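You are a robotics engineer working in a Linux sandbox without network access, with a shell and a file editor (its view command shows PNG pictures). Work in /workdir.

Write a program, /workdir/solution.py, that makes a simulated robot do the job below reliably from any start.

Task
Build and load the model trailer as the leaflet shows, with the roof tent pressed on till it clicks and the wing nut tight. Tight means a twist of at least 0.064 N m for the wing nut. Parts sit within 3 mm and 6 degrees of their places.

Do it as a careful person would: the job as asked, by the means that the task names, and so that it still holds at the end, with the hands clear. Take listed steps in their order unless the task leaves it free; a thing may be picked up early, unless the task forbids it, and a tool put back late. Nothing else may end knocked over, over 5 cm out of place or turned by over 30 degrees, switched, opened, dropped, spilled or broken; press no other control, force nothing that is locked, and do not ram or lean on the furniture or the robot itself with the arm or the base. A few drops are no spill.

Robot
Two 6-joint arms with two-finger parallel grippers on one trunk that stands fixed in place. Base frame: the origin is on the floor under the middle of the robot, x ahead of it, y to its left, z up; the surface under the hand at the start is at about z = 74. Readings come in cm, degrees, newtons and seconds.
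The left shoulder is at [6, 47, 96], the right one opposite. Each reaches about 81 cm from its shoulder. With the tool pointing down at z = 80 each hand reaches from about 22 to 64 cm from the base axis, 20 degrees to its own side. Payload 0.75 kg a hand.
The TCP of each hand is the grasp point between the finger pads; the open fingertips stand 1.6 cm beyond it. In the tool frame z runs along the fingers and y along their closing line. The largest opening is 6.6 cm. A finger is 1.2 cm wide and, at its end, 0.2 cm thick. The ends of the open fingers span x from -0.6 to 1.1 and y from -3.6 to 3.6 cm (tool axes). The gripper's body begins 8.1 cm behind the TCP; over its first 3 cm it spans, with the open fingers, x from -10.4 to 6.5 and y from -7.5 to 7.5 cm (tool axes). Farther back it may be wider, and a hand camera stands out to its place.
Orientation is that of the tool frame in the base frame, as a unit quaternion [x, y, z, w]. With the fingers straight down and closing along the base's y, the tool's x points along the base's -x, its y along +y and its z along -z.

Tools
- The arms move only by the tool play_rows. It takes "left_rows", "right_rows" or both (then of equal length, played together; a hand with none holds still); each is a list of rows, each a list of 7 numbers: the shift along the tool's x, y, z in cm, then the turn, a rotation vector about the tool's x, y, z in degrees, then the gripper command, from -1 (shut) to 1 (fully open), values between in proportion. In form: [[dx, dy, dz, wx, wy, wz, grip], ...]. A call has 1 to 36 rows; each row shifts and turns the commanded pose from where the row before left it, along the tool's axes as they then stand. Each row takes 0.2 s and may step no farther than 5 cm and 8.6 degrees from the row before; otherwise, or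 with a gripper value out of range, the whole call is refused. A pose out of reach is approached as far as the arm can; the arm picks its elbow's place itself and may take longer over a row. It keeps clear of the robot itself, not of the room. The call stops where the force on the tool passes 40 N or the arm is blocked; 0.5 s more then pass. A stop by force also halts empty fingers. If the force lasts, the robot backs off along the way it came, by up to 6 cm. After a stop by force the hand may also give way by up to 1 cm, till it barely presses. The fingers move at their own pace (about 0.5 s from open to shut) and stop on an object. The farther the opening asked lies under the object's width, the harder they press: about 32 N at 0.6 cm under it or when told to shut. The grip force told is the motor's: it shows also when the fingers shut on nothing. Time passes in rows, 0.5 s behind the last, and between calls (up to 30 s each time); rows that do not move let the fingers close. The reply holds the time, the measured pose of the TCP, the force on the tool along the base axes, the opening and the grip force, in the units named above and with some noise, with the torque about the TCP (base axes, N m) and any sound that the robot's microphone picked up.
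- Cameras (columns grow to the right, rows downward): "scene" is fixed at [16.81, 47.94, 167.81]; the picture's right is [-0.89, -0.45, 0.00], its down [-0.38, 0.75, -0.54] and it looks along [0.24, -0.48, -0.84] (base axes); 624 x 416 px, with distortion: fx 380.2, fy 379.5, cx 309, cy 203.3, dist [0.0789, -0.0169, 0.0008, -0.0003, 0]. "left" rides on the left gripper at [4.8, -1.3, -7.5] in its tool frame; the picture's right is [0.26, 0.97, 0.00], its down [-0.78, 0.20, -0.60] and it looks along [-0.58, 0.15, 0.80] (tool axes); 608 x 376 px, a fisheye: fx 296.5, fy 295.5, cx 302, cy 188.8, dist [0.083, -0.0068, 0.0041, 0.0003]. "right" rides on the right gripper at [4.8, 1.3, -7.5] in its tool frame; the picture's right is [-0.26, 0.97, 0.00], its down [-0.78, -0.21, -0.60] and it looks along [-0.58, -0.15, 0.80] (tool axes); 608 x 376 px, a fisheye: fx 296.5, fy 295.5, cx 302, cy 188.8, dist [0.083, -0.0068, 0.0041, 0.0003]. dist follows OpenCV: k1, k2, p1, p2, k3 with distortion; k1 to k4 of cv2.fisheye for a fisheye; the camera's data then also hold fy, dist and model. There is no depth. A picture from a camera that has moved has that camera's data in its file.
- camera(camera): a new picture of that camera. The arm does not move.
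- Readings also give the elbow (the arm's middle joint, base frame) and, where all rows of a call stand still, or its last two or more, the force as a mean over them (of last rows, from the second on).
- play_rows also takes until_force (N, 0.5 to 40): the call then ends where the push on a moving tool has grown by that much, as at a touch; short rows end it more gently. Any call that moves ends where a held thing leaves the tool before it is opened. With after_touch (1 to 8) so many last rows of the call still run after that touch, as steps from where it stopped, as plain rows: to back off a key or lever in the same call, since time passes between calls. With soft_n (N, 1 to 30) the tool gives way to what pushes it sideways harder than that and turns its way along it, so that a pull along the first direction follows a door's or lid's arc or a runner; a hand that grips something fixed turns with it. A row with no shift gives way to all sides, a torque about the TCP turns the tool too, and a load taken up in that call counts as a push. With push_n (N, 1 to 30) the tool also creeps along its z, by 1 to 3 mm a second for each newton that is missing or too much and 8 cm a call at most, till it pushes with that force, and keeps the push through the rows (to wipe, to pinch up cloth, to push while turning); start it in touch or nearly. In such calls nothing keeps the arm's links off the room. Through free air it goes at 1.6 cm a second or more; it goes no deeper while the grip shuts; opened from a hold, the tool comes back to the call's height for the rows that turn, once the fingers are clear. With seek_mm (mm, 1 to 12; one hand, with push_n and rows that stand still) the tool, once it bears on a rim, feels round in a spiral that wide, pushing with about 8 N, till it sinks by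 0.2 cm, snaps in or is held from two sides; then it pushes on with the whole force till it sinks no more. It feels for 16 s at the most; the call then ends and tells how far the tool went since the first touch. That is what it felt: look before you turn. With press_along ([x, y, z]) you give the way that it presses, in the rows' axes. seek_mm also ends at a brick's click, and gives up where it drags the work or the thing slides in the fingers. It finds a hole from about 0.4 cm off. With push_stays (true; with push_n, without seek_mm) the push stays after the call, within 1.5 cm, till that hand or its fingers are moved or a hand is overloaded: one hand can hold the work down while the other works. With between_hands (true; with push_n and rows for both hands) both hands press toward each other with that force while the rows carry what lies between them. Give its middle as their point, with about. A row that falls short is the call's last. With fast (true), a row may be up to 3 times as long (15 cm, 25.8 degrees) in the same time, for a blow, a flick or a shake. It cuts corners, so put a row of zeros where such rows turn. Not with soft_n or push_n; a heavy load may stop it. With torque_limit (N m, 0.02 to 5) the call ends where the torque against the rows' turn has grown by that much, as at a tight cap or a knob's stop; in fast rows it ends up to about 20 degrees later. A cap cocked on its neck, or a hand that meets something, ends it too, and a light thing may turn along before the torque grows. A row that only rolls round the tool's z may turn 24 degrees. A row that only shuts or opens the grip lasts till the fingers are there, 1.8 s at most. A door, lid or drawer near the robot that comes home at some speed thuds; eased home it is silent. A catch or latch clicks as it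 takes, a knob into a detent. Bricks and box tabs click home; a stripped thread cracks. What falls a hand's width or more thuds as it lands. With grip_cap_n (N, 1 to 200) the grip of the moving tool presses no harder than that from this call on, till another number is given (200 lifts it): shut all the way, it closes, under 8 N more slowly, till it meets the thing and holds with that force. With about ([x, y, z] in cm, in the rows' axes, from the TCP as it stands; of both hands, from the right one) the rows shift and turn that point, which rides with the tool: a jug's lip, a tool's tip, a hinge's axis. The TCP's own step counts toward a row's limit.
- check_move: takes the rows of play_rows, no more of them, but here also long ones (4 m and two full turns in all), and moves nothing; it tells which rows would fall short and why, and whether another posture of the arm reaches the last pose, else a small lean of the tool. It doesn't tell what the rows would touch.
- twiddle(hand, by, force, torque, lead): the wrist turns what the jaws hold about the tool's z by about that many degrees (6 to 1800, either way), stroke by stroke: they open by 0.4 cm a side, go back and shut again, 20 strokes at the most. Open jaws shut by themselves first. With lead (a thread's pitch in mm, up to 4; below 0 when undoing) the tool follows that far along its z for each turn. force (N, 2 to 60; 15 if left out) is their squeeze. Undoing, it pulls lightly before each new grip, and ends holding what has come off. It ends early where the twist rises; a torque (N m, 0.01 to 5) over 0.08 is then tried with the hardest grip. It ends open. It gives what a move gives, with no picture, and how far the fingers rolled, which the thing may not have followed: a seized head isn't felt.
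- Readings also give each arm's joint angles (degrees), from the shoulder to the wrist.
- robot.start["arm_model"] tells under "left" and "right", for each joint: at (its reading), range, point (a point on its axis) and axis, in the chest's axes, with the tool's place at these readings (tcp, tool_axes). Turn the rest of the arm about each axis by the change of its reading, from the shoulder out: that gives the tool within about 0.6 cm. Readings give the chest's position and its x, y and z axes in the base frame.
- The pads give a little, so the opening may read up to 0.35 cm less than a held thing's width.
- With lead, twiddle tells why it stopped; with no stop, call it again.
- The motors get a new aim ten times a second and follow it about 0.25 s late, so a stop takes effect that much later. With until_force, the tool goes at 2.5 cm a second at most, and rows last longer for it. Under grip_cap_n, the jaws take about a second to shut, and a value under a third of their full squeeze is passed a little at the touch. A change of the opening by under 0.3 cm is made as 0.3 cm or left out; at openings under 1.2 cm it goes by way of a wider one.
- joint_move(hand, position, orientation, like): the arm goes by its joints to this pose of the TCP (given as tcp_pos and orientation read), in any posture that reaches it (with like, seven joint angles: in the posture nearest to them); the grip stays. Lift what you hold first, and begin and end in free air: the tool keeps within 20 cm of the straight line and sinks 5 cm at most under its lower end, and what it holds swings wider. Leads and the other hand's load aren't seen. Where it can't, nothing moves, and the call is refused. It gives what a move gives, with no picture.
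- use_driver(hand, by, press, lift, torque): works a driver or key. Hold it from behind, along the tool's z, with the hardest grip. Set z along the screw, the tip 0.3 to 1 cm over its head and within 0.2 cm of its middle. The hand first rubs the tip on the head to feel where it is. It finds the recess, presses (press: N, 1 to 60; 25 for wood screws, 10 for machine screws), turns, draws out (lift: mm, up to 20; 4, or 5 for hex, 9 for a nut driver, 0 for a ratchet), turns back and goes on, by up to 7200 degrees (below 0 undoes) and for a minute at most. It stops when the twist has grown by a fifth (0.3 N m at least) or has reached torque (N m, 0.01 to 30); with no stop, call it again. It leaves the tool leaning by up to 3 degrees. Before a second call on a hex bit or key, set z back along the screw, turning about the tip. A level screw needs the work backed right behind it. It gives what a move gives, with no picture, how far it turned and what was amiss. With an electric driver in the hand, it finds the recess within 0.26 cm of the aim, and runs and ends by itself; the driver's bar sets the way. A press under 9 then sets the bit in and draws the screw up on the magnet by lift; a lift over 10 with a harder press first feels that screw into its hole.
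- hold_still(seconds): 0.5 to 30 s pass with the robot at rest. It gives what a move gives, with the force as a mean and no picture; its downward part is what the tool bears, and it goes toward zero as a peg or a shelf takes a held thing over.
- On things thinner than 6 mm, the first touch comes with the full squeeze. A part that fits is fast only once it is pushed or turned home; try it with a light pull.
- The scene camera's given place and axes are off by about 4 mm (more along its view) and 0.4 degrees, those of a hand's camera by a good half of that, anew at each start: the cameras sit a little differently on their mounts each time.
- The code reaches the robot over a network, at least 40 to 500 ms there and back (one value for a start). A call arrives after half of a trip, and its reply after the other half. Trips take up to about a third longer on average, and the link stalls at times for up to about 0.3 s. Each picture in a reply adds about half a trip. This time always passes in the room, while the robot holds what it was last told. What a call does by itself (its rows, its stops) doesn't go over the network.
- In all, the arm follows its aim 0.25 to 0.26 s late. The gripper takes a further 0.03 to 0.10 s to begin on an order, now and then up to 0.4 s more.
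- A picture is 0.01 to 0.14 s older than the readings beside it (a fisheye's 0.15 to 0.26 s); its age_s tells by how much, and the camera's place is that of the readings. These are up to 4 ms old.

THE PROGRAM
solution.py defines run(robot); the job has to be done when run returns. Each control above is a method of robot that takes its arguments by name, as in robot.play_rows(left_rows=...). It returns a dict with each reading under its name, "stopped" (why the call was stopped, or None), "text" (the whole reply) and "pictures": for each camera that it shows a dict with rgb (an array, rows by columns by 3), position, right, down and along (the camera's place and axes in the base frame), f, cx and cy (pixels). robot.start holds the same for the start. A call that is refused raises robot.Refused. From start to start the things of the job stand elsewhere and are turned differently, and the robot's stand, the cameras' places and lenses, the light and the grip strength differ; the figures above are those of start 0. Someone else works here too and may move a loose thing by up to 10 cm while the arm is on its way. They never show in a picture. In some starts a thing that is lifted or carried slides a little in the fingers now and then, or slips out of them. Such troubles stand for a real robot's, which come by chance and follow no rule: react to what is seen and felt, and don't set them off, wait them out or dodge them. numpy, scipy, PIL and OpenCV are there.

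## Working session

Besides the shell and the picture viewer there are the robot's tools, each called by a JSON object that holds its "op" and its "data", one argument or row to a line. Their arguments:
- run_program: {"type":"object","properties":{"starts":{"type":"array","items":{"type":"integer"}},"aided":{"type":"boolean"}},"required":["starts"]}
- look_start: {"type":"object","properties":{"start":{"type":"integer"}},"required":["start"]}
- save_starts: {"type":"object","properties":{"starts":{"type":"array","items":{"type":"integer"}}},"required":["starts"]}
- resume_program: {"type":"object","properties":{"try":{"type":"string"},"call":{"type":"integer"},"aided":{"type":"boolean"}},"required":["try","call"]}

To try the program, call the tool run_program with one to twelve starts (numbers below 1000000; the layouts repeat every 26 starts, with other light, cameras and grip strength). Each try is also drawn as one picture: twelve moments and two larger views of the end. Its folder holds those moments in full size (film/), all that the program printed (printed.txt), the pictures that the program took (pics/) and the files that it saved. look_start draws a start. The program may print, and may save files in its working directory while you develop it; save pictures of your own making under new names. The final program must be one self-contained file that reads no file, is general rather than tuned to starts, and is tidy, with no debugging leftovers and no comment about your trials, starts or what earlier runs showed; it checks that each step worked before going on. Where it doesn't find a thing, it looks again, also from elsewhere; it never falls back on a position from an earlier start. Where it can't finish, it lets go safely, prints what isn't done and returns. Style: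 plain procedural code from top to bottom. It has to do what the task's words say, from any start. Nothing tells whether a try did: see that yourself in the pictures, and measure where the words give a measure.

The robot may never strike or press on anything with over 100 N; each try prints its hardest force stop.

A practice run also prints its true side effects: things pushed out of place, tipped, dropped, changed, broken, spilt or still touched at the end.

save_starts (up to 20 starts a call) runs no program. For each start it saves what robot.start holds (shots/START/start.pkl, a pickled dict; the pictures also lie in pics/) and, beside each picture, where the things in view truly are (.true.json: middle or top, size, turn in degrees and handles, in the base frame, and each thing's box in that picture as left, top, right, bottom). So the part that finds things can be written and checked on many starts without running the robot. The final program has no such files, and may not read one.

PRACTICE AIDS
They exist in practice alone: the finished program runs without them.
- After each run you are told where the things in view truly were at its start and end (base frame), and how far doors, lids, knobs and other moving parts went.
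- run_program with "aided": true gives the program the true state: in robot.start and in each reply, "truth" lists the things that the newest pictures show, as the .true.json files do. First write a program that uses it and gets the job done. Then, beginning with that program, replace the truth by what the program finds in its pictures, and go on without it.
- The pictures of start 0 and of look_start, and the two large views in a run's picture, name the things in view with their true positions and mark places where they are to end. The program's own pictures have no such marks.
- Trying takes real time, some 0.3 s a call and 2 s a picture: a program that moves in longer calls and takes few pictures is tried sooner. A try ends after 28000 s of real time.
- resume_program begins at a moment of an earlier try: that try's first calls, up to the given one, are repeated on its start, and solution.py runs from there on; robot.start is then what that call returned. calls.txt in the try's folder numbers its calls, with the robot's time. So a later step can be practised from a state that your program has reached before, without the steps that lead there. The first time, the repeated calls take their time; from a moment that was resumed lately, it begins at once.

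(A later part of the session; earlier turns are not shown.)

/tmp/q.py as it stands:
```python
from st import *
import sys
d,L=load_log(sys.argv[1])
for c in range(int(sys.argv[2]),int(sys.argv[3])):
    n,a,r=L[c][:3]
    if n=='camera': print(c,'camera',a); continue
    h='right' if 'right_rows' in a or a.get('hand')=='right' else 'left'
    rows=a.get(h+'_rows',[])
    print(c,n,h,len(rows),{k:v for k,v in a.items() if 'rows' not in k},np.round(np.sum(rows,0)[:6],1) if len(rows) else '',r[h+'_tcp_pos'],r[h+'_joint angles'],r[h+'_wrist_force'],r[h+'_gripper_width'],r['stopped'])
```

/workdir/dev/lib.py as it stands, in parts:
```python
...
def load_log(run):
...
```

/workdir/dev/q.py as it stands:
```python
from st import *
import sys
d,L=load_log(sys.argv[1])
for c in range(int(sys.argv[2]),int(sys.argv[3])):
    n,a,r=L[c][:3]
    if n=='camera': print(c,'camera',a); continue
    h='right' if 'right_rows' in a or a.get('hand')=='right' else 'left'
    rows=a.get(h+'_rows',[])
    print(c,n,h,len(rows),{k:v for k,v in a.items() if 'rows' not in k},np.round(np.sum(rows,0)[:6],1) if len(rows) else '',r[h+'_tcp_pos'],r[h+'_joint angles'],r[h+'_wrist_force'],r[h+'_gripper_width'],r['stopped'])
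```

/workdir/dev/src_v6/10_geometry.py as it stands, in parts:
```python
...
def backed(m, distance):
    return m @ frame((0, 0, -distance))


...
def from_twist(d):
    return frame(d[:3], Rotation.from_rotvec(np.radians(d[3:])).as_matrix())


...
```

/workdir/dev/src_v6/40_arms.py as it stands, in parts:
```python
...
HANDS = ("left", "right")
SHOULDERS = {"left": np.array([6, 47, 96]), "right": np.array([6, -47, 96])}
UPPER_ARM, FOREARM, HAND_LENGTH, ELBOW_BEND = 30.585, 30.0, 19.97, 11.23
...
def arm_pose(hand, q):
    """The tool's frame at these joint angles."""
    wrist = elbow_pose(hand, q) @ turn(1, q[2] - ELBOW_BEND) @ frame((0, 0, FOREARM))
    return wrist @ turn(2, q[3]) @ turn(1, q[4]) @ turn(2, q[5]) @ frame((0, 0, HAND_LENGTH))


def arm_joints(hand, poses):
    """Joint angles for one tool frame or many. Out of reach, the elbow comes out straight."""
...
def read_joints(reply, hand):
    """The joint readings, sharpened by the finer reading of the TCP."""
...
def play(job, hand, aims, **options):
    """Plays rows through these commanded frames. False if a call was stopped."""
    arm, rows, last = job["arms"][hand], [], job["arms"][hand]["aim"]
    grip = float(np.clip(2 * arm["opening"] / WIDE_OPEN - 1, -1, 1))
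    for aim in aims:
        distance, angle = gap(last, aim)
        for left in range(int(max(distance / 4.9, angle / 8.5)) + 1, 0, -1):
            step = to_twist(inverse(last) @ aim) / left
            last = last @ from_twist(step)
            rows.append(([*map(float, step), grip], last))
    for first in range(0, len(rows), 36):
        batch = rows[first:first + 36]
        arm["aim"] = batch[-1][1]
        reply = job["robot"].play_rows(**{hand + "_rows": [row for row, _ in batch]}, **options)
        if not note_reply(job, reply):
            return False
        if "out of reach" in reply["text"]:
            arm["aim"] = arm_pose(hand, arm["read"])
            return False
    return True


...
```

```bash
cd /workdir/dev; cat > q3.py <<'E'
from st import *
import sys
run=sys.argv[1];d,L=load_log(run)
aim={h:arm_pose(h,read_joints(L[0][2],h)) for h in HANDS}
a0,a1=int(sys.argv[2]),int(sys.argv[3])
for c in range(1,len(L)):
    n,a,r=L[c][:3]
    if n!='play_rows': continue
    h='right' if 'right_rows' in a else 'left'
    for row in a[h+'_rows']: aim[h]=aim[h]@from_twist(np.array(row[:6]))
    q=read_joints(r,h)
    note=r['text'].split('chest axes')[-1].split('\n',1)[-1].replace('\n',' | ')[:150]
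    w=np.linalg.norm(backed(aim[h],HAND_LENGTH)[:3,3]-SHOULDERS[h]);wm=np.linalg.norm(backed(arm_pose(h,q),HAND_LENGTH)[:3,3]-SHOULDERS[h])
    if a0<=c<=a1 and (len(sys.argv)<5 or h==sys.argv[4]): print(c,h,len(a[h+'_rows']),'aim reach %.1f got %.1f'%(w,wm),'miss',np.round(arm_pose(h,q)[:3,3]-aim[h][:3,3],1),'dq',np.round(q-arm_joints(h,aim[h]),1),'q',np.round(q[1:3]),r[h+'_wrist_force'][2],r['stopped'] or '',note)
    if r['stopped']:
        for hh in HANDS: aim[hh]=arm_pose(hh,read_joints(r,hh))
    elif 'out of reach' in r['text']: aim[h]=arm_pose(h,q)
    elif 'push_n' in a: aim[h]=arm_pose(h,q)
E
python3 q3.py 026_start145 985 1080 right | cut -c1-260
```

```text
985 right 3 aim reach 47.5 got 47.5 miss [-1.1  1.1 -1.5] dq [ 2.   1.5  0.1 -1.   1.1  2.5] q [26. 88.] -4.8  : [[1.0, 0.0, 0.0], [0.0, 1.0, 0.0], [0.0, 0.0, 1.0]]
986 right 3 aim reach 47.2 got 47.5 miss [-0.9  1.4  0.5] dq [ 2.1  0.1 -0.9 -0.9  1.7  2.1] q [26. 88.] 1.5  : [[1.0, 0.0, 0.0], [0.0, 1.0, 0.0], [0.0, 0.0, 1.0]]
987 right 3 aim reach 47.1 got 47.4 miss [-0.8  1.3  0.4] dq [ 2.1  0.1 -0.8 -1.1  1.6  2.3] q [26. 88.] 0.6  : [[1.0, 0.0, 0.0], [0.0, 1.0, 0.0], [0.0, 0.0, 1.0]]
988 right 4 aim reach 47.0 got 47.4 miss [-0.8  1.4  0.7] dq [ 2.2 -0.  -1.1 -0.8  1.9  2.1] q [27. 88.] 4.1  : [[1.0, 0.0, 0.0001], [0.0, 1.0, 0.0], [-0.0001, 0.0, 1.0]]
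989 right 4 aim reach 46.9 got 47.1 miss [-0.9  1.4  0.5] dq [ 2.2 -0.1 -0.6 -1.2  1.6  2.4] q [27. 89.] 1.5  : [[1.0, 0.0, 0.0], [0.0, 1.0, 0.0], [0.0, 0.0, 1.0]]
990 right 3 aim reach 46.8 got 47.0 miss [-1.   1.4  0.5] dq [ 2.1 -0.2 -0.6 -0.7  1.6  2.2] q [27. 90.] 2.2  : [[1.0, 0.0, 0.0], [0.0, 1.0, 0.0], [0.0, 0.0, 1.0]]
991 right 3 aim reach 46.7 got 46.9 miss [-0.9  1.4  0.5] dq [ 2.1 -0.1 -0.7 -0.8  1.6  2.3] q [28. 90.] 2.2  : [[1.0, 0.0, 0.0], [0.0, 1.0, 0.0], [0.0, 0.0, 1.0]]
992 right 3 aim reach 46.6 got 46.8 miss [-0.9  1.4  0.8] dq [ 2.2 -0.3 -0.7 -0.9  1.7  2.3] q [28. 90.] 3.9  : [[1.0, 0.0, 0.0001], [0.0, 1.0, 0.0], [-0.0001, 0.0, 1.0]]
996 right 2 aim reach 46.6 got 46.8 miss [-0.9  1.4  0.7] dq [ 2.2 -0.3 -0.7 -1.1  1.7  2. ] q [28. 90.] 0.4  : [[1.0, 0.0, 0.0], [0.0, 1.0, 0.0], [0.0, 0.0, 1.0]]
997 right 6 aim reach 45.8 got 46.0 miss [-0.8  1.2 -0.9] dq [ 1.9  1.5 -0.6 -1.1  1.2  2.5] q [24. 92.] -2.5  : [[1.0, 0.0, 0.0], [0.0, 1.0, 0.0], [0.0, 0.0, 1.0]]
998 right 4 aim reach 44.7 got 45.0 miss [-0.8  1.3 -0.8] dq [ 2.1  1.6 -0.9 -1.2  1.3  2.9] q [18. 95.] -2.5  : [[1.0, 0.0, 0.0], [0.0, 1.0, 0.0], [0.0, 0.0, 1.0]]
999 right 2 aim reach 44.7 got 45.0 miss [-0.9  1.3 -0.8] dq [ 2.1  1.5 -0.8 -0.9  1.3  2.3] q [18. 95.] -2.2  : [[1.0, 0.0, 0.0], [0.0, 1.0, 0.0], [0.0, 0.0, 1.0]]
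1001 right 16 aim reach 37.3 got 36.6 miss [-0.8  1.6  0.2] dq [ 2.3 -1.2  1.7 -1.2 -0.9  3.4] q [ 17. 117.] 2.6  : [[1.0, 0.0, 0.0], [0.0, 1.0, 0.0], [0.0, 0.0, 1.0]]
1003 right 2 aim reach 37.3 got 36.6 miss [-0.9  1.6  0.2] dq [ 2.3 -1.1  1.7 -1.2 -0.9  3.4] q [ 17. 117.] 2.4  : [[1.0, 0.0, 0.0], [0.0, 1.0, 0.0], [0.0, 0.0, 1.0]]
1004 right 6 aim reach 38.6 got 37.7 miss [-1.2  1.6 -0. ] dq [ 2.5 -1.2  2.3 -3.  -0.8  5.2] q [ 25. 114.] 2.1  : [[1.0, 0.0, 0.0], [0.0, 1.0, 0.0], [0.0, 0.0, 1.0]]
1006 right 5 aim reach 40.1 got 39.0 miss [-1.3  1.7  0. ] dq [ 2.4 -1.3  2.6 -2.1 -1.3  4.5] q [ 29. 111.] 1.4  : [[1.0, 0.0, 0.0], [0.0, 1.0, 0.0], [0.0, 0.0, 1.0]]
1007 right 3 aim reach 40.5 got 39.5 miss [-1.3  1.7  0. ] dq [ 2.3 -1.3  2.6 -1.4 -1.2  4.1] q [ 31. 110.] 2.6  : [[1.0, 0.0, 0.0], [0.0, 1.0, 0.0], [0.0, 0.0, 1.0]]
1008 right 3 aim reach 40.6 got 39.6 miss [-1.2  1.5  0. ] dq [ 2.  -1.2  2.5 -0.9 -1.2  3.1] q [ 31. 110.] 2.5  : [[1.0, 0.0, 0.0], [0.0, 1.0, 0.0], [0.0, 0.0, 1.0]]
1009 right 2 aim reach 40.6 got 39.7 miss [-1.1  1.5  0. ] dq [ 2.1 -1.2  2.4 -2.  -1.2  4.5] q [ 31. 109.] 2.5  : [[1.0, 0.0, 0.0], [0.0, 1.0, 0.0], [0.0, 0.0, 1.0]]
1010 right 5 aim reach 40.6 got 39.7 miss [-1.3  1.4 -1.1] dq [ 2.2  0.2  2.3 -3.  -1.6  5.4] q [ 28. 109.] -5.3  : [[1.0, 0.0, 0.0], [0.0, 1.0, 0.0], [0.0, 0.0, 1.0]]
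1011 right 36 aim reach 56.6 got 56.0 miss [-1.1  1.  -0. ] dq [ 1.5 -1.8  3.2 -0.3 -1.7  1.3] q [32. 56.] -3.5  : [[1.0, 0.0, 0.0], [0.0, 1.0, 0.0], [0.0, 0.0, 1.0]]
1012 right 21 aim reach 59.2 got 59.2 miss [-0.8  1.2 -1.7] dq [ 1.6  1.2  0.6 -0.7 -1.   1.7] q [51. 36.] 0.5  : [[1.0, 0.0, 0.0], [0.0, 1.0, 0.0], [0.0, 0.0, 1.0]]
1014 right 4 aim reach 58.9 got 58.8 miss [-0.9  1.2 -1.6] dq [ 1.5  1.2  0.4 -0.6 -0.7  1.5] q [51. 39.] 1.0  : [[1.0, 0.0, 0.0], [0.0, 1.0, 0.0], [0.0, 0.0, 1.0]]
1015 right 3 aim reach 58.8 got 58.8 miss [-0.9  1.2 -1.6] dq [ 1.6  1.3  0.3 -0.6 -0.6  1.4] q [51. 39.] -0.5  : [[1.0, 0.0, 0.0], [0.0, 1.0, 0.0], [0.0, 0.0, 1.0]]
1017 right 3 aim reach 59.0 got 58.8 miss [-1.   1.3 -0.1] dq [ 1.7 -0.8  1.8 -0.4 -1.6  1.1] q [51. 39.] 0.3  : [[1.0, 0.0, 0.0], [0.0, 1.0, 0.0], [0.0, 0.0, 1.0]]
1018 right 3 aim reach 59.1 got 58.9 miss [-0.9  1.1  0.1] dq [ 1.4 -0.9  1.7 -0.3 -1.3  1. ] q [51. 39.] -1.9  : [[1.0, 0.0, 0.0], [0.0, 1.0, 0.0], [0.0, 0.0, 1.0]]
1019 right 2 aim reach 59.2 got 59.1 miss [-0.9  1.2  0.1] dq [ 1.4 -0.7  1.2 -0.3 -1.2  1.1] q [51. 37.] -1.9  : [[1.0, 0.0, 0.0], [0.0, 1.0, 0.0], [0.0, 0.0, 1.0]]
1020 right 3 aim reach 59.0 got 59.0 miss [-0.9  1.2 -1. ] dq [ 1.5  0.8  0.2 -0.4 -0.5  1.5] q [51. 38.] 0.6  : [[1.0, 0.0, 0.0], [0.0, 1.0, 0.0], [0.0, 0.0, 1.0]]
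1021 right 2 aim reach 58.9 got 58.9 miss [-0.9  1.3 -1. ] dq [ 1.5  0.8  0.3 -0.3 -0.7  1.7] q [51. 38.] 0.1  : [[1.0, 0.0, 0.0], [0.0, 1.0, 0.0], [0.0, 0.0, 1.0]]
1022 right 3 aim reach 59.1 got 59.0 miss [-1.1  1.4 -1.3] dq [ 1.7  0.8  0.9 -0.4 -1.   1.7] q [51. 37.] -2.1  : [[1.0, 0.0, 0.0], [0.0, 1.0, 0.0], [0.0, 0.0, 1.0]]
1023 right 3 aim reach 58.9 got 58.9 miss [-1.   1.5 -1. ] dq [ 1.8  0.7  0.3 -0.4 -0.8  1.4] q [51. 38.] 0.8  : [[1.0, 0.0, 0.0], [0.0, 1.0, 0.0], [0.0, 0.0, 1.0]]
1024 right 3 aim reach 58.9 got 58.8 miss [-1.1  1.5 -1.3] dq [ 1.8  0.7  1.  -0.5 -1.4  1.2] q [51. 39.] -0.1  : [[1.0, 0.0, 0.0], [0.0, 1.0, 0.0], [0.0, 0.0, 1.0]]
1025 right 4 aim reach 59.1 got 59.0 miss [-1.1  1.4 -1.2] dq [ 1.8  0.6  1.1 -0.5 -1.   1.5] q [51. 38.] -2.5  : [[1.0, 0.0, 0.0], [0.0, 1.0, 0.0], [0.0, 0.0, 1.0]]
1026 right 3 aim reach 58.9 got 58.9 miss [-1.1  1.4 -0.8] dq [ 1.7  0.5  0.4 -0.4 -0.5  1.7] q [51. 38.] 0.8  : [[1.0, 0.0, 0.0], [0.0, 1.0, 0.0], [0.0, 0.0, 1.0]]
1027 right 3 aim reach 58.9 got 58.8 miss [-0.9  1.3  0.4] dq [ 1.5 -0.8  0.8 -0.1 -1.   1.6] q [51. 39.] 2.3  : [[1.0, 0.0, 0.0], [0.0, 1.0, 0.0], [0.0, 0.0, 1.0]]
1028 right 3 aim reach 58.8 got 58.7 miss [-0.8  1.4  0.3] dq [ 1.5 -0.8  1.  -0.2 -1.4  1.5] q [51. 40.] 4.2  : [[1.0, 0.0, 0.0001], [0.0, 1.0, 0.0], [-0.0001, 0.0, 1.0]]
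1029 right 2 aim reach 58.8 got 58.7 miss [-0.8  1.4  0.8] dq [ 1.5 -0.9  0.3 -0.2 -0.7  1.6] q [51. 40.] 2.9  : [[1.0, 0.0, 0.0001], [0.0, 1.0, 0.0], [-0.0001, 0.0, 1.0]]
1031 right 10 aim reach 58.8 got 58.3 miss [-0.6  1.9  0.7] dq [ 1.6 -1.9  3.2  1.1 -4.9  0.6] q [50. 43.] 25.3  heard: snap
1032 right 2 aim reach 58.3 got 58.2 miss [-0.  -0.1 -0.1] dq [-0.  -0.2  0.6  0.1 -0.4 -0.1] q [50. 43.] 0.0  : [[1.0, 0.0, 0.0], [0.0, 1.0, 0.0], [0.0, 0.0, 1.0]]
1033 right 6 aim reach 58.0 got 56.5 miss [-1.2  0.6 -5.1] dq [ 0.9  0.6  8.7  2.1 -7.8 -3.3] q [47. 54.] -1.4  : [[1.0, 0.0, 0.0], [0.0, 1.0, 0.0], [0.0, 0.0, 1.0]]
1034 right 7 aim reach 58.0 got 55.8 miss [-0.6 -0.7 -5.5] dq [-0.4 -0.8 11.8  1.8 -8.8 -4.4] q [40. 57.] -3.6  : [[1.0, 0.0, 0.0], [0.0, 1.0, 0.0], [0.0, 0.0, 1.0]]
1035 right 2 aim reach 58.0 got 55.9 miss [-0.5 -0.8 -5.4] dq [-0.4 -0.9 11.6  1.3 -8.7 -3.8] q [40. 57.] -4.8  : [[1.0, 0.0, 0.0], [0.0, 1.0, 0.0], [0.0, 0.0, 1.0]]
1037 right 19 aim reach 36.8 got 33.7 miss [-0.4 -0.5 -4.1] dq [-1.3  0.9  7.3  0.6 -8.5 -1.3] q [-15. 124.] 0.2  : [[1.0, 0.0, 0.0], [0.0, 1.0, 0.0], [0.0, 0.0, 1.0]]
1057 right 28 aim reach 57.5 got 56.5 miss [-0.  -0.4 -3.4] dq [-0.1  0.8  5.2 -0.4 -6.4  0.2] q [53. 53.] 2.7  : [[1.0, 0.0, 0.0], [0.0, 1.0, 0.0], [0.0, 0.0, 1.0]]
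1059 right 2 aim reach 57.5 got 56.5 miss [-0.  -0.5 -3.5] dq [-0.1  0.9  5.2 -0.4 -6.5  0.2] q [54. 53.] 1.9  : [[1.0, 0.0, 0.0], [0.0, 1.0, 0.0], [0.0, 0.0, 1.0]]
1060 right 4 aim reach 57.1 got 56.4 miss [-0.  -0.4 -3.3] dq [-0.1  1.2  4.1 -0.4 -6.1  0.3] q [56. 54.] 2.0  : [[1.0, 0.0, 0.0], [0.0, 1.0, 0.0], [0.0, 0.0, 1.0]]
1062 right 2 aim reach 57.0 got 56.3 miss [-0.  -0.4 -3.7] dq [-0.1  1.8  3.8 -0.5 -6.1  0.3] q [57. 54.] 0.7  : [[1.0, 0.0, 0.0], [0.0, 1.0, 0.0], [0.0, 0.0, 1.0]]
1063 right 3 aim reach 57.0 got 56.3 miss [ 0.1 -0.4 -3.1] dq [-0.1  1.2  3.8 -0.6 -6.   0.3] q [58. 55.] 7.6  : [[1.0, 0.0, 0.0001], [0.0, 1.0, 0.0], [-0.0001, 0.0, 1.0]]
1064 right 2 aim reach 57.0 got 56.3 miss [ 0.1 -0.3 -3.1] dq [-0.1  1.3  3.7 -0.5 -6.1  0.3] q [58. 55.] 6.1  : [[1.0, 0.0, 0.0], [0.0, 1.0, 0.0], [0.0, 0.0, 1.0]]
1065 right 6 aim reach 57.0 got 56.1 miss [-0.3 -0.9 -5.2] dq [-0.1  3.   4.6 -0.5 -6.7  0.2] q [57. 56.] -3.5  : [[1.0, 0.0, 0.0], [0.0, 1.0, 0.0], [0.0, 0.0, 1.0]]
1066 right 17 aim reach 59.9 got 58.0 miss [-0.9 -0.  -4.9] dq [  0.5  -3.8  16.6   0.1 -11.3  -0.5] q [44. 45.] -1.6  : [[1.0, 0.0, 0.0], [0.0, 1.0, 0.0], [0.0, 0.0, 1.0]]
1068 right 36 aim reach 58.8 got 56.5 miss [-0.3 -0.6 -5. ] dq [-0.5 -2.9 14.5  0.3 -9.3 -5.8] q [35. 54.] 0.3  : [[1.0, 0.0, 0.0], [0.0, 1.0, 0.0], [0.0, 0.0, 1.0]]
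1069 right 2 aim reach 58.8 got 56.5 miss [-0.3 -0.6 -4.8] dq [-0.5 -2.8 14.1  0.4 -8.9 -5.4] q [35. 53.] -3.6  : [[1.0, 0.0, 0.0], [0.0, 1.0, 0.0], [0.0, 0.0, 1.0]]
1071 right 6 aim reach 58.3 got 55.9 miss [-0.4 -0.5 -5.5] dq [-0.5 -1.8 13.8  0.6 -9.1 -5.8] q [34. 57.] -3.1  : [[1.0, 0.0, 0.0], [0.0, 1.0, 0.0], [0.0, 0.0, 1.0]]
1072 right 35 aim reach 60.2 got 58.2 miss [-0.3 -0.7 -3.6] dq [ -0.5  -6.4  19.    0.3 -13.   -0. ] q [45. 43.] -2.4  : [[1.0, 0.0, 0.0], [0.0, 1.0, 0.0], [0.0, 0.0, 1.0]]
1074 right 3 aim reach 60.1 got 58.2 miss [-0.3 -0.7 -2.8] dq [ -0.5  -6.9  18.3   0.3 -12.8  -0.1] q [46. 44.] 5.5  : [[1.0, 0.0, 0.0002], [0.0, 1.0, 0.0], [-0.0002, 0.0, 1.0]]
1075 right 4 aim reach 60.2 got 58.6 miss [-0.2 -0.5 -2.3] dq [ -0.3  -6.4  16.5   0.1 -11.7  -0. ] q [47. 41.] 9.3  : [[1.0, 0.0, 0.0003], [0.0, 1.0, 0.0], [-0.0003, 0.0, 1.0]]
1077 right 4 aim reach 60.2 got 58.5 miss [-0.1 -0.6 -2.3] dq [ -0.3  -6.9  17.4  -0.4 -12.4   0.2] q [47. 42.] 9.6  : [[1.0, 0.0, 0.0002], [0.0, 1.0, -0.0001], [-0.0002, 0.0001, 1.0]]
1078 right 5 aim reach 60.2 got 58.4 miss [-0.  -0.6 -2.8] dq [ -0.5  -6.5  17.6  -0.1 -12.7  -0.1] q [47. 42.] 7.9  : [[1.0, 0.0, 0.0001], [0.0, 1.0, 0.0], [-0.0001, 0.0, 1.0]]
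1079 right 5 aim reach 60.2 got 58.5 miss [-0.  -0.7 -2.3] dq [ -0.5  -6.8  17.2  -0.2 -12.3   0. ] q [47. 42.] 10.4  : [[1.0, 0.0, 0.0002], [0.0, 1.0, 0.0], [-0.0002, 0.0, 1.0]]
1080 right 5 aim reach 60.2 got 58.4 miss [ 0.  -0.8 -2.8] dq [ -0.7  -6.5  17.7   0.  -12.8  -0.3] q [47. 42.] 7.2  : [[1.0, 0.0, 0.0001], [0.0, 1.0, 0.0], [-0.0001, 0.0, 1.0]]
```

```bash
cd /workdir/dev; cat > q4.py <<'E'
from st import *
import sys,glob
for d in sorted(glob.glob(f'/workdir/runs/{sys.argv[1]}*')):
    run=d.split('/')[-1];d,L=load_log(run)
    aim={h:arm_pose(h,read_joints(L[0][2],h)) for h in HANDS}
    hist={h:[] for h in HANDS};events=[]
    for c in range(1,len(L)):
        n,a,r=L[c][:3]
        if n!='play_rows': continue
        h='right' if 'right_rows' in a else 'left'
        for row in a[h+'_rows']: aim[h]=aim[h]@from_twist(np.array(row[:6]))
        q=read_joints(r,h)
        hist[h].append((c,arm_pose(h,q)[:3,3]-aim[h][:3,3],q-arm_joints(h,aim[h]),r[h+'_wrist_force'][2]))
        kind=None
        if r['stopped']:
            kind='stop '+r['stopped'][:40]
            for hh in HANDS: aim[hh]=arm_pose(hh,read_joints(r,hh))
        elif 'out of reach' in r['text']: aim[h]=arm_pose(h,q);kind='reach'
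        elif 'push_n' in a: aim[h]=arm_pose(h,q);kind='push'
        if kind: events.append((c,h,kind))
    print(run)
    ends=[e[0] for e in events]+[10**6]
    for (c,h,kind),e in zip([(0,'right','start')]+events,ends):
        out=[]
        for hh in HANDS:
            seg=[x for x in hist[hh] if c<x[0]<e and abs(x[3])<6]
            if seg: out.append(f"{hh[0]} n={len(seg):3d} miss {np.round(np.median([x[1] for x in seg],0),1)} dq {np.round(np.median([x[2] for x in seg],0),1)}")
        print('  ',c,h[0],kind.ljust(30)[:30],' | '.join(out))
E
python3 q4.py 026 | cut -c1-220
```

```text
026_start140
   0 r start                          l n=259 miss [ 0.2 -0.1 -0.2] dq [-0.1  0.9 -1.   0.3  0.5 -0.2] | r n=395 miss [-0.   0.1  0.2] dq [ 0.1  0.1 -0.3  0.2  0.2  0.2]
   860 r push                           l n= 15 miss [ 0.2 -0.4 -0. ] dq [-0.3  0.8 -0.5 -0.1  0.  -0.3] | r n= 91 miss [-0.1 -0.1 -2.9] dq [ 0.2  2.4  1.2 -0.6 -1.1 -0.7]
   990 r stop stopped in row 11 (right  l n=  1 miss [-0.3 -0.  -0.1] dq [-0.2 -0.4  0.6  0.  -0.2 -0.3] | r n= 10 miss [-0.1 -0.  -0.1] dq [-0.  -0.   0.2  0.2 -0.1 -1.1]
026_start141
   0 r start                          l n=190 miss [ 0.1 -0.1  0.1] dq [ 0.2  0.1 -0.5 -0.2  0.3 -0. ] | r n=504 miss [0.2 0.  0. ] dq [-0.1  0.5 -0.9  0.1  0.4 -0. ]
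   939 r push                           l n= 15 miss [ 0.1 -0.1  0.3] dq [-0.  -0.4 -0.3 -0.1  0.2  0.1] | r n= 84 miss [-0.  -0.3 -2.9] dq [-0.   2.5  1.2 -0.7 -1.  -0.2]
   1061 r stop stopped in row 12 (right  l n=  1 miss [-0.2  0.1 -0.1] dq [ 0.1 -0.5  0.7 -0.  -0.4 -0.2] | r n= 12 miss [-0. -0. -0.] dq [ 0.  -0.   0.1  0.  -0.  -1.4]
026_start142
   0 r start                          l n=253 miss [ 0.1 -0.   0. ] dq [-0.   0.2 -0.5  0.   0.4 -0. ] | r n=369 miss [ 0.1 -0.   0. ] dq [-0.1  0.2 -0.3  0.1  0.2 -0.1]
   837 r push                           
   838 r stop stopped in row 1 (right h l n= 15 miss [0.4 0.4 0. ] dq [ 0.3  0.   0.2  0.7  0.3 -0.4] | r n= 83 miss [-0.1 -0.   0.3] dq [-0.1 -0.4  0.2  0.3 -0.  -0.4]
   958 r stop stopped in row 11 (right  l n=  1 miss [-0.2 -0.  -0. ] dq [-0.  -0.3  0.4 -0.2  0.1  0.3] | r n= 13 miss [-0.  0. -0.] dq [ 0.   0.  -0.   0.  -0.  -1.7]
026_start143
   0 r start                          l n=245 miss [ 0.1 -0.  -0.1] dq [ 0.1  0.2 -0.2  0.   0.1  0. ] | r n=416 miss [-0.1  0.1  0. ] dq [-0.  -0.1 -0.   0.4  0.  -0.2]
   882 r push                           
   883 r reach                          l n= 16 miss [0.1 0.3 0. ] dq [ 0.1 -0.4  0.8  0.5 -0.6 -0.2] | r n= 66 miss [-0.1 -0.6 -3.5] dq [-0.4 -0.6  7.6  0.1 -7.1 -0.7]
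026_start144
   0 r start                          l n=193 miss [ 0.1 -0.1 -0.2] dq [ 0.1  0.2 -0.3 -0.3  0.1  0.1] | r n=421 miss [-0.   0.2  0.2] dq [ 0.1 -0.  -0.2  0.3  0.1  0.1]
   832 r push                           l n= 15 miss [0.1 0.1 0. ] dq [ 0.1 -0.2 -0.  -0.2 -0.1  0.3] | r n= 82 miss [ 0.1 -0.5 -2.6] dq [-0.2  2.1  1.4 -0.7 -1.  -0.6]
   954 r stop stopped in row 3 (right h l n=  1 miss [-0.2  0.1 -0.1] dq [ 0.2 -0.2  0.4 -0.2 -0.  -0. ] | r n= 16 miss [ 0.  0. -0.] dq [ 0.  -0.   0.1 -0.  -0.2 -1.3]
026_start145
   0 r start                          l n=198 miss [-0.1 -0.2 -0. ] dq [-0.   0.3 -0.5 -0.4  0.4  0.2] | r n=406 miss [ 0.   0.1 -0.1] dq [-0.1  0.6 -0.5  0.4  0.3 -0.1]
   781 r reach                          l n= 20 miss [ 0.2 -0.1  0. ] dq [ 0.1  0.2 -0.8 -0.4  0.3  0.4] | r n=168 miss [-1.   1.3 -0.1] dq [ 1.8  0.2 -0.1 -0.4  1.1  1.9]
   1031 r push                           
   1032 r reach                          l n= 23 miss [0.2 0.  0. ] dq [ 0.1  0.  -0.5 -0.4  0.5  0.3] | r n= 21 miss [-0.3 -0.6 -4.6] dq [-0.1 -0.1 10.2  0.1 -8.6 -0.1]
026_start146
   0 r start                          l n=256 miss [ 0.   0.4 -0.8] dq [ 0.   0.6 -0.1  1.2  0.2 -0.4] | r n=766 miss [-0.2 -0.1  0. ] dq [-0.1 -0.2  0.8  0.4 -0.3 -0.1]
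   1386 r push                           l n= 48 miss [-0.  -0.1 -1.1] dq [-0.3  0.7  0.2  1.  -0.1 -0.4] | r n=142 miss [ 0.4 -0.9 -3.3] dq [-0.7  3.   0.1 -1.2  0.4 -0.4]
026_start147
   0 r start                          l n=244 miss [ 0.1 -0.1  0.1] dq [-0.1  0.5 -1.   0.3  0.6 -0.2] | r n=415 miss [0.1 0.  0.1] dq [-0.1  0.1 -0.3  0.1  0.2 -0.1]
   881 r push                           l n= 13 miss [ 0.2 -0.2  0.6] dq [-0.1 -0.1 -0.9  0.1  1.  -0.3] | r n= 87 miss [ 0.1 -0.5 -2.9] dq [-0.2  2.4  1.5 -0.8 -1.1  0. ]
   1009 r stop stopped in row 11 (right  l n=  1 miss [-0.2 -0.1 -0.1] dq [ 0.  -0.3  0.3 -0.4 -0.1 -0. ] | r n= 12 miss [-0.  0. -0.] dq [ 0.  -0.1  0.1  0.  -0.1 -1.6]
026_start148
   0 r start                          l n=240 miss [-0.  -0.  -0.1] dq [ 0.1  0.  -0.  -0.2  0.1  0.2] | r n=663 miss [-0.1 -0.  -0. ] dq [-0.1 -0.1  0.1  0.5  0.2 -0.2]
   1209 r push                           l n= 15 miss [0.2 0.1 0.4] dq [ 0.1 -0.6  0.2 -0.5  0.   0.5] | r n=100 miss [-0.1 -0.2 -3.5] dq [ 0.   3.1  1.3 -0.5 -1.  -0.7]
   1348 r stop stopped in row 19 (right  l n=  1 miss [-0.2  0.  -0.1] dq [ 0.  -0.2  0.4 -0.1 -0.1 -0.1] | r n= 15 miss [-0.1  0.   0. ] dq [ 0.1  0.  -0.   0.   0.3 -1.1]
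026_start149
   0 r start                          l n=185 miss [ 0.  -0.1 -0. ] dq [-0.   0.2 -0.4 -0.   0.3  0.1] | r n=563 miss [-0.   0.2  0.1] dq [ 0.1  0.3 -0.6  0.2  0.6 -0.1]
   1013 r push                           l n= 14 miss [ 0.1 -0.3  0.2] dq [-0.1 -0.2 -0.4  0.3 -0.  -0.1] | r n= 88 miss [-0.1 -0.4 -2.8] dq [-0.   2.2  1.7 -0.7 -1.3 -0.5]
   1138 r stop stopped in row 12 (right  l n=  1 miss [-0.2  0.  -0.1] dq [ 0.2 -0.5  0.6 -0.3 -0.3  0.2] | r n=  8 miss [-0.1  0.   0. ] dq [ 0.1 -0.   0.  -0.   0.1 -0.8]
026_start150
   0 r start                          l n=326 miss [ 0.1 -0.1 -0.2] dq [ 0.   0.8 -1.  -0.2  0.5  0. ] | r n=513 miss [-0.   0.1 -0. ] dq [ 0.1  0.5 -0.6  0.   0.5 -0.1]
   1111 r push                           l n=  1 miss [ 0.3 -0.3 -0.3] dq [-0.1  0.7 -0.1 -0.6 -0.7  0. ]
   1113 r reach                          l n= 15 miss [ 0.2 -0.1  0. ] dq [ 0.1  0.2 -0.6 -0.4  0.2  0.3] | r n=115 miss [-0.3 -0.4 -4. ] dq [-0.2 -1.8 10.6  0.1 -8.7 -1. ]
   1280 r stop stopped in row 10 (right  l n=  1 miss [-0.2  0.  -0.1] dq [-0.1 -0.2  0.4  0.  -0.1 -0.3] | r n= 18 miss [-0.1  0.   0. ] dq [ 0.1 -0.1  0.1 -0.  -0.  -1.6]
026_start151
   0 r start                          l n=239 miss [-0.  -0.1  0. ] dq [-0.1  0.1 -0.3 -0.   0.2 -0. ] | r n=461 miss [-0.1 -0.1  0.1] dq [-0.1 -0.2  0.1  0.4  0.1 -0.3]
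   917 r push                           l n= 14 miss [ 0.1 -0.   0.2] dq [ 0.  -0.3 -0.   0.1  0.2 -0.1] | r n= 84 miss [ 0.1 -0.4 -3. ] dq [-0.2  2.6  1.4 -0.6 -1.2 -0.8]
   1037 r stop stopped in row 11 (right  l n=  1 miss [-0.3  0.1 -0.1] dq [ 0.1 -0.4  0.6 -0.1 -0.   0.2] | r n= 16 miss [-0.1  0.   0. ] dq [ 0.  -0.1  0.2 -0.  -0.1 -1.6]
```

```bash
cd /workdir/dev; python3 q.py 026_start140 857 868 | cut -c1-250;  python3 q.py 026_start142 835 843 | cut -c1-350; python3 q.py 026_start145 1029 1036 | cut -c1-250; python3 q.py 026_start145 778 784 | cut -c1-250; python3 - <<'E'
from st import *
for run,cs in (('026_start145',(781,1031,1032)),('026_start143',(882,883)),('026_start142',(837,838)),('026_start150',(1111,1112,1113)),('026_start140',(860,861))):
    d,L=load_log(run)
    for c in cs:
        t=L[c][2]['text'];print(run,c,[l for l in t.split('\n') if not l.startswith(('left_','right_','chest','time'))])
E
```

```text
857 play_rows right 4 {} [-0.6  0.1  1.6  1.  -0.9  0.4] [46.34, -5.87, 92.94] [41.9, 41.5, 0.0, 52.6, 10.9, 76.5, 133.8] [-3.8, -2.9, -0.5] 5.08 None
858 play_rows right 4 {} [-0.1  0.   0.4 -0.  -0.   0. ] [46.32, -5.82, 92.59] [41.9, 41.6, 0.0, 53.2, 11.0, 75.8, 133.7] [4.5, 3.3, 3.5] 5.08 None
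859 camera {'camera': 'right'}
860 play_rows right 10 {'push_n': 25, 'press_along': [-0.19021387069628704, 0.002122823432388663, 0.9817403816770557]} [0. 0. 0. 0. 0. 0.] [46.42, -5.39, 92.38] [42.0, 40.6, 0.0, 55.7, 11.7, 72.2, 133.3] [-4.0, -5.1, 27.3] 5.08 None
861 play_rows right 2 {} [0. 0. 0. 0. 0. 0.] [46.42, -5.26, 90.78] [42.1, 41.9, 0.0, 56.4, 12.0, 70.8, 132.8] [1.3, 2.8, 10.9] 6.49 None
862 play_rows right 6 {} [ 0.1 -0.1 -2.6 -0.5  0.5 -0.1] [46.07, -6.24, 90.76] [41.7, 41.4, 0.0, 57.0, 11.3, 73.0, 132.9] [-0.2, 0.1, -3.4] 6.49 None
863 play_rows right 5 {} [ 0.7 -0.1 -5.8 -0.6  1.  -1.4] [45.89, -6.91, 96.01] [41.2, 38.5, 0.0, 52.4, 11.4, 80.1, 132.3] [1.6, 0.8, -3.9] 6.49 None
864 play_rows right 2 {} [0. 0. 0. 0. 0. 0.] [45.91, -6.89, 96.06] [41.2, 38.4, 0.0, 52.4, 11.4, 80.2, 132.3] [3.0, 3.4, -2.0] 6.49 None
865 camera {'camera': 'right'}
866 play_rows right 16 {} [-13.4 -24.2  -9.2   5.3 -10.2 -89.5] [33.02, -41.42, 100.25] [10.2, -16.5, 0.0, 118.6, 2.1, 74.9, 13.0] [5.3, 1.8, 0.0] 6.49 None
867 play_rows left 10 {} [-3.5 -2.7 16.9 -0.6  1.8 43.1] [35.37, 37.0, 83.82] [17.7, 5.9, 0.0, 129.8, 2.5, 41.3, -28.0] [2.0, 0.2, 2.7] 6.58 None
835 play_rows right 4 {} [-0.2  0.1  0.4 -0.1 -0.   0.2] [45.83, -5.75, 92.03] [42.7, 41.6, 0.0, 54.0, 9.8, 75.7, 129.9] [-0.8, 0.4, 6.9] 5.09 None
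836 camera {'camera': 'right'}
837 play_rows right 10 {'push_n': 25, 'press_along': [-0.16826411443785486, 0.0055930041937403046, 0.9857260806616275]} [0. 0. 0. 0. 0. 0.] [45.98, -5.36, 91.85] [42.7, 41.0, 0.0, 55.7, 10.6, 72.8, 129.7] [-5.0, -5.9, 25.8] 5.09 None
838 play_rows right 2 {} [0. 0. 0. 0. 0. 0.] [45.94, -5.36, 90.75] [42.8, 42.1, 0.0, 55.8, 10.4, 72.5, 129.4] [2.3, 1.7, 3.1] 6.3 stopped in row 1 (right hand): the force on the tool passed its limit at 40 N (the readings are from after the stop); the commanded pose is now the measured one
839 play_rows right 6 {} [ 0.6  0.  -3.8 -0.9  1.  -0.5] [45.7, -5.79, 93.14] [42.6, 40.2, 0.0, 54.7, 10.4, 75.5, 129.4] [2.6, 2.9, -3.1] 6.3 None
840 play_rows right 4 {} [ 0.2  0.1 -4.5 -0.1 -0.1 -0. ] [45.85, -6.75, 97.66] [41.7, 38.1, 0.0, 49.8, 10.4, 82.4, 129.6] [1.6, 2.2, -3.1] 6.3 None
841 play_rows right 2 {} [0. 0. 0. 0. 0. 0.] [45.87, -6.7, 98.11] [41.7, 38.1, 0.0, 49.1, 10.4, 83.0, 129.9] [7.5, 7.2, 0.4] 6.59 None
842 camera {'camera': 'right'}
1029 play_rows right 2 {} [-0.2  0.   0.4 -0.  -0.1  0.2] [55.12, -6.74, 91.64] [34.0, 51.2, 0.0, 39.7, 18.2, 71.2, 136.0] [-9.8, -6.0, 2.9] 5.1 None
1030 camera {'camera': 'right'}
1031 play_rows right 10 {'push_n': 25, 'press_along': [-0.42064301447543506, 0.016721375227183248, 0.9070721305296126]} [0. 0. 0. 0. 0. 0.] [55.35, -6.17, 91.48] [34.1, 50.2, 0.0, 42.6, 19.6, 67.0, 135.0] [-4.0, -5.6, 25.3] 5.08 None
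1032 play_rows right 2 {} [0. 0. 0. 0. 0. 0.] [55.34, -6.22, 91.43] [34.0, 50.0, 0.0, 43.2, 19.7, 66.6, 134.9] [1.3, 0.7, 0.0] 6.29 None
1033 play_rows right 6 {} [-0.7  1.3 -3.9 -0.7 -0.  -0.5] [54.81, -8.32, 89.39] [32.4, 46.5, 0.0, 53.5, 21.8, 61.5, 129.6] [10.1, 9.2, -1.4] 6.32 None
1034 play_rows right 7 {} [ 0.7 -0.7 -5.2  0.2  0.6  0.2] [54.39, -10.97, 93.8] [30.2, 40.0, 0.0, 56.9, 21.8, 65.1, 129.4] [1.2, 1.0, -3.6] 6.29 None
1035 play_rows right 2 {} [0. 0. 0. 0. 0. 0.] [54.5, -11.07, 93.92] [30.2, 40.0, 0.0, 56.7, 21.4, 65.2, 130.0] [1.1, 0.1, -4.8] 6.58 None
778 play_rows right 11 {} [ 0.9 -1.  -0.4  2.   0.2 11.2] [47.18, -15.73, 83.89] [39.2, 46.9, 0.0, 59.7, -5.2, 82.3, 147.5] [-1.3, -7.2, 1.9] 0.61 None
779 play_rows right 5 {} [ 0.7 -0.9 -0.1  0.5 -0.   2.7] [46.78, -14.85, 83.91] [40.0, 47.5, 0.0, 58.5, -4.7, 82.9, 152.2] [-3.8, -9.3, 1.4] 0.61 None
780 play_rows right 2 {} [-0. -0.  0. -0.  0.  0.] [46.78, -14.84, 83.91] [40.0, 47.5, 0.0, 58.5, -4.7, 82.9, 152.2] [-4.1, -9.1, 0.7] 0.61 None
781 play_rows right 2 {} [0. 0. 0. 0. 0. 0.] [46.84, -14.9, 83.89] [40.0, 47.5, 0.0, 58.5, -4.8, 82.8, 149.2] [0.6, 0.8, -0.4] 1.3 None
782 play_rows right 6 {} [ 0.  -0.1 -3.7 -0.7  1.  -0. ] [46.25, -13.71, 85.98] [41.4, 47.3, 0.0, 54.9, -4.8, 87.1, 150.9] [1.5, -0.1, -4.3] 1.33 None
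783 play_rows right 6 {} [-0.4  0.6 -6.4  0.8 -1.  -0.3] [46.54, -12.46, 93.89] [42.1, 48.4, 0.0, 37.6, -4.6, 102.8, 149.8] [-8.8, -8.2, -2.8] 1.3 None
026_start145 781 ["right hand out of reach, approached as far as the arm can: row 1 (row 1: the arm can't take that pose from this posture; short by 0.0 cm and 5.0 degrees)", "right joints allow a turn about the tool's z of: [20.0, -320.0]"]
026_start145 1031 ["right joints allow a turn about the tool's z of: [40.0, -310.0]", 'heard: snap']
026_start145 1032 ['right hand out of reach, approached as far as the arm can: row 1 (row 1: the arm is stretched; short by 0.0 cm and 4.0 degrees)', "right joints allow a turn about the tool's z of: [40.0, -310.0]"]
026_start143 882 ["right joints allow a turn about the tool's z of: [40.0, -300.0]", 'heard: snap']
026_start143 883 ["right hand out of reach, approached as far as the arm can: row 1 (row 1: the arm can't take that pose from this posture; short by 0.0 cm and 3.0 degrees)", "right joints allow a turn about the tool's z of: [40.0, -300.0]"]
026_start142 837 ["right joints allow a turn about the tool's z of: [40.0, -300.0]", 'heard: snap']
026_start142 838 ["right joints allow a turn about the tool's z of: [40.0, -300.0]", 'stops so far: 1, the hardest at 40 N', 'stopped in row 1 (right hand): the force on the tool passed its limit at 40 N (the readings are from after the stop); the commanded pose is now the measured one']
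026_start150 1111 ["right joints allow a turn about the tool's z of: [40.0, -300.0]", 'heard: snap']
026_start150 1112 ["left joints allow a turn about the tool's z of: [180.0, -160.0]"]
026_start150 1113 ["right hand out of reach, approached as far as the arm can: row 1 (row 1: the arm can't take that pose from this posture; short by 0.0 cm and 3.0 degrees)", "right joints allow a turn about the tool's z of: [40.0, -300.0]"]
026_start140 860 ["right joints allow a turn about the tool's z of: [40.0, -300.0]", 'heard: snap']
026_start140 861 ["right joints allow a turn about the tool's z of: [40.0, -300.0]"]
```

```bash
cd /workdir/dev; cat > q5.py <<'E'
from st import *
import sys,glob,collections
kinds=collections.Counter()
for d in sorted(glob.glob(f'/workdir/runs/0[12]*')):
    run=d.split('/')[-1]
    try: d,L=load_log(run)
    except Exception as e: continue
    for c in range(1,len(L)):
        n,a,r=L[c][:3]
        if n!='play_rows' or not isinstance(r,dict): continue
        for l in r['text'].split('\n'):
            if 'reach' in l: 
                h='right' if 'right_rows' in a else 'left'
                print(run,c,len(a[h+'_rows']),np.round(np.abs(np.array(a[h+'_rows'])[:,:3]).sum(),1),l[60:260])
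            if l.startswith('stopped'): kinds[l.split('): ',1)[-1][:200]]+=1
for k,v in kinds.most_common(): print(v,k)
E
python3 q5.py | cut -c1-260 | tail -70
```

```text
013_start2 145 6 6.4 ow 5 (row 5: the arm would meet the robot's body; short by 1.2 cm and 0.0 degrees)
013_start2 147 4 3.2 ow 1 (row 1: the arm would meet the robot's body; short by 1.2 cm and 0.0 degrees)
013_start2 154 6 7.2 ow 5 (row 5: the arm would meet the robot's body; short by 1.1 cm and 0.0 degrees)
013_start2 156 6 3.0 ow 2 (row 2: the arm would meet the robot's body; short by 0.3 cm and 0.0 degrees)
013_start2 163 7 6.5 ow 6 (row 6: the arm would meet the robot's body; short by 1.2 cm and 0.0 degrees)
013_start2 165 4 2.2 ow 1 (row 1: the arm would meet the robot's body; short by 0.5 cm and 1.0 degrees)
013_start2 172 6 7.2 ow 5 (row 5: the arm would meet the robot's body; short by 1.2 cm and 0.0 degrees)
013_start2 174 5 3.2 ow 1 (row 1: the arm would meet the robot's body; short by 0.4 cm and 0.0 degrees)
013_start2 181 6 6.5 ow 5 (row 5: the arm would meet the robot's body; short by 1.6 cm and 0.0 degrees)
013_start2 183 5 2.3 ow 1 (row 1: the arm would meet the robot's body; short by 0.3 cm and 1.0 degrees)
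013_start2 190 6 7.2 ow 5 (row 5: the arm would meet the robot's body; short by 1.0 cm and 0.0 degrees)
013_start2 192 6 3.1 ow 2 (row 2: the arm would meet the robot's body; short by 0.6 cm and 1.0 degrees)
013_start8 85 7 4.8 ow 1 (row 1: the arm would meet the robot's body; short by 0.9 cm and 1.0 degrees)
013_start8 86 6 3.7 ow 1 (row 1: the arm would meet the robot's body; short by 0.7 cm and 1.0 degrees)
013_start8 89 28 15.6 ow 25 (row 25: the arm would meet the robot's body; short by 0.5 cm and 5.0 degrees)
013_start8 92 7 7.5 ow 2 (row 2: the arm would meet the robot's body; short by 1.0 cm and 3.0 degrees)
013_start8 94 10 7.1 ow 1 (row 1: the arm would meet the robot's body; short by 0.8 cm and 2.0 degrees)
013_start8 98 26 8.7 ow 19 (row 19: the arm would meet the robot's body; short by 0.1 cm and 4.0 degrees)
013_start8 101 16 7.9 ow 4 (row 4: the arm would meet the robot's body; short by 0.5 cm and 3.0 degrees)
013_start8 103 26 8.7 ow 1 (row 1: the arm would meet the robot's body; short by 0.8 cm and 2.0 degrees)
013_start8 112 7 5.1 ow 1 (row 1: the arm would meet the robot's body; short by 0.8 cm and 1.0 degrees)
013_start8 113 6 4.4 ow 1 (row 1: the arm would meet the robot's body; short by 1.1 cm and 2.0 degrees)
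013_start8 116 28 16.1 ow 25 (row 25: the arm would meet the robot's body; short by 0.6 cm and 5.0 degrees)
013_start8 119 7 7.8 ow 2 (row 2: the arm would meet the robot's body; short by 1.0 cm and 3.0 degrees)
013_start8 121 10 7.7 ow 1 (row 1: the arm would meet the robot's body; short by 0.8 cm and 2.0 degrees)
013_start8 125 26 10.0 ow 18 (row 18: the arm would meet the robot's body; short by 0.3 cm and 8.0 degrees)
013_start8 128 21 9.4 ow 5 (row 5: the arm would meet the robot's body; short by 0.4 cm and 3.0 degrees)
013_start8 130 36 8.4 ow 1 (row 1: the arm would meet the robot's body; short by 0.6 cm and 1.0 degrees)
020_start43 110 7 7.0 w 5 (row 5: the arm would meet the robot's body; short by 1.2 cm and 0.0 degrees)
020_start43 112 7 5.1 w 1 (row 1: the arm would meet the robot's body; short by 1.1 cm and 1.0 degrees)
020_start43 119 5 6.8 w 3 (row 3: the arm would meet the robot's body; short by 1.4 cm and 0.0 degrees)
020_start43 121 7 4.5 w 1 (row 1: the arm would meet the robot's body; short by 0.7 cm and 0.0 degrees)
020_start43 128 6 6.8 w 3 (row 3: the arm would meet the robot's body; short by 0.3 cm and 0.0 degrees)
020_start43 130 7 4.4 w 1 (row 1: the arm would meet the robot's body; short by 0.7 cm and 0.0 degrees)
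020_start43 137 5 6.2 w 4 (row 4: the arm would meet the robot's body; short by 1.4 cm and 0.0 degrees)
020_start43 139 5 3.5 w 1 (row 1: the arm would meet the robot's body; short by 0.7 cm and 0.0 degrees)
020_start43 146 7 6.9 w 4 (row 4: the arm would meet the robot's body; short by 0.3 cm and 0.0 degrees)
020_start43 148 7 4.6 w 1 (row 1: the arm would meet the robot's body; short by 0.7 cm and 0.0 degrees)
020_start43 155 5 6.2 w 4 (row 4: the arm would meet the robot's body; short by 1.4 cm and 0.0 degrees)
020_start43 157 5 2.7 w 1 (row 1: the arm would meet the robot's body; short by 0.7 cm and 0.0 degrees)
020_start43 164 7 7.0 w 4 (row 4: the arm would meet the robot's body; short by 0.5 cm and 0.0 degrees)
020_start43 166 7 4.6 w 1 (row 1: the arm would meet the robot's body; short by 0.8 cm and 0.0 degrees)
020_start43 173 9 11.0 w 2 (row 2: the arm would meet the robot's body; short by 1.0 cm and 0.0 degrees)
020_start43 175 17 13.1 w 1 (row 1: the arm would meet the robot's body; short by 0.9 cm and 0.0 degrees)
020_start43 182 9 10.7 w 5 (row 5: the arm would meet the robot's body; short by 1.4 cm and 0.0 degrees)
020_start43 184 12 8.0 w 1 (row 1: the arm would meet the robot's body; short by 0.8 cm and 0.0 degrees)
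020_start43 191 5 6.7 w 4 (row 4: the arm would meet the robot's body; short by 1.4 cm and 1.0 degrees)
020_start43 193 5 3.3 w 1 (row 1: the arm would meet the robot's body; short by 0.6 cm and 0.0 degrees)
023_start109 669 2 0.0 ow 1 (row 1: the arm can't take that pose from this posture; short by 0.0 cm and 4.0 degrees)
025_start136 894 6 2.6 ow 3 (row 3: joint 2 at its end (1 is at the shoulder); short by 0.7 cm and 0.0 degrees)
026_start143 883 2 0.0 ow 1 (row 1: the arm can't take that pose from this posture; short by 0.0 cm and 3.0 degrees)
026_start145 781 2 0.0 ow 1 (row 1: the arm can't take that pose from this posture; short by 0.0 cm and 5.0 degrees)
026_start145 1032 2 0.0 ow 1 (row 1: the arm is stretched; short by 0.0 cm and 4.0 degrees)
026_start150 1113 2 0.0 ow 1 (row 1: the arm can't take that pose from this posture; short by 0.0 cm and 3.0 degrees)
30 it sank and bears again, or is held from two sides; the commanded pose is now the measured one
30 the torque grew by the amount asked; the commanded pose is now the measured one
7 the held thing left the tool; the commanded pose is now the measured one
3 the force on the tool passed its limit at 40 N (the readings are from after the stop); the commanded pose is now the measured one
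```

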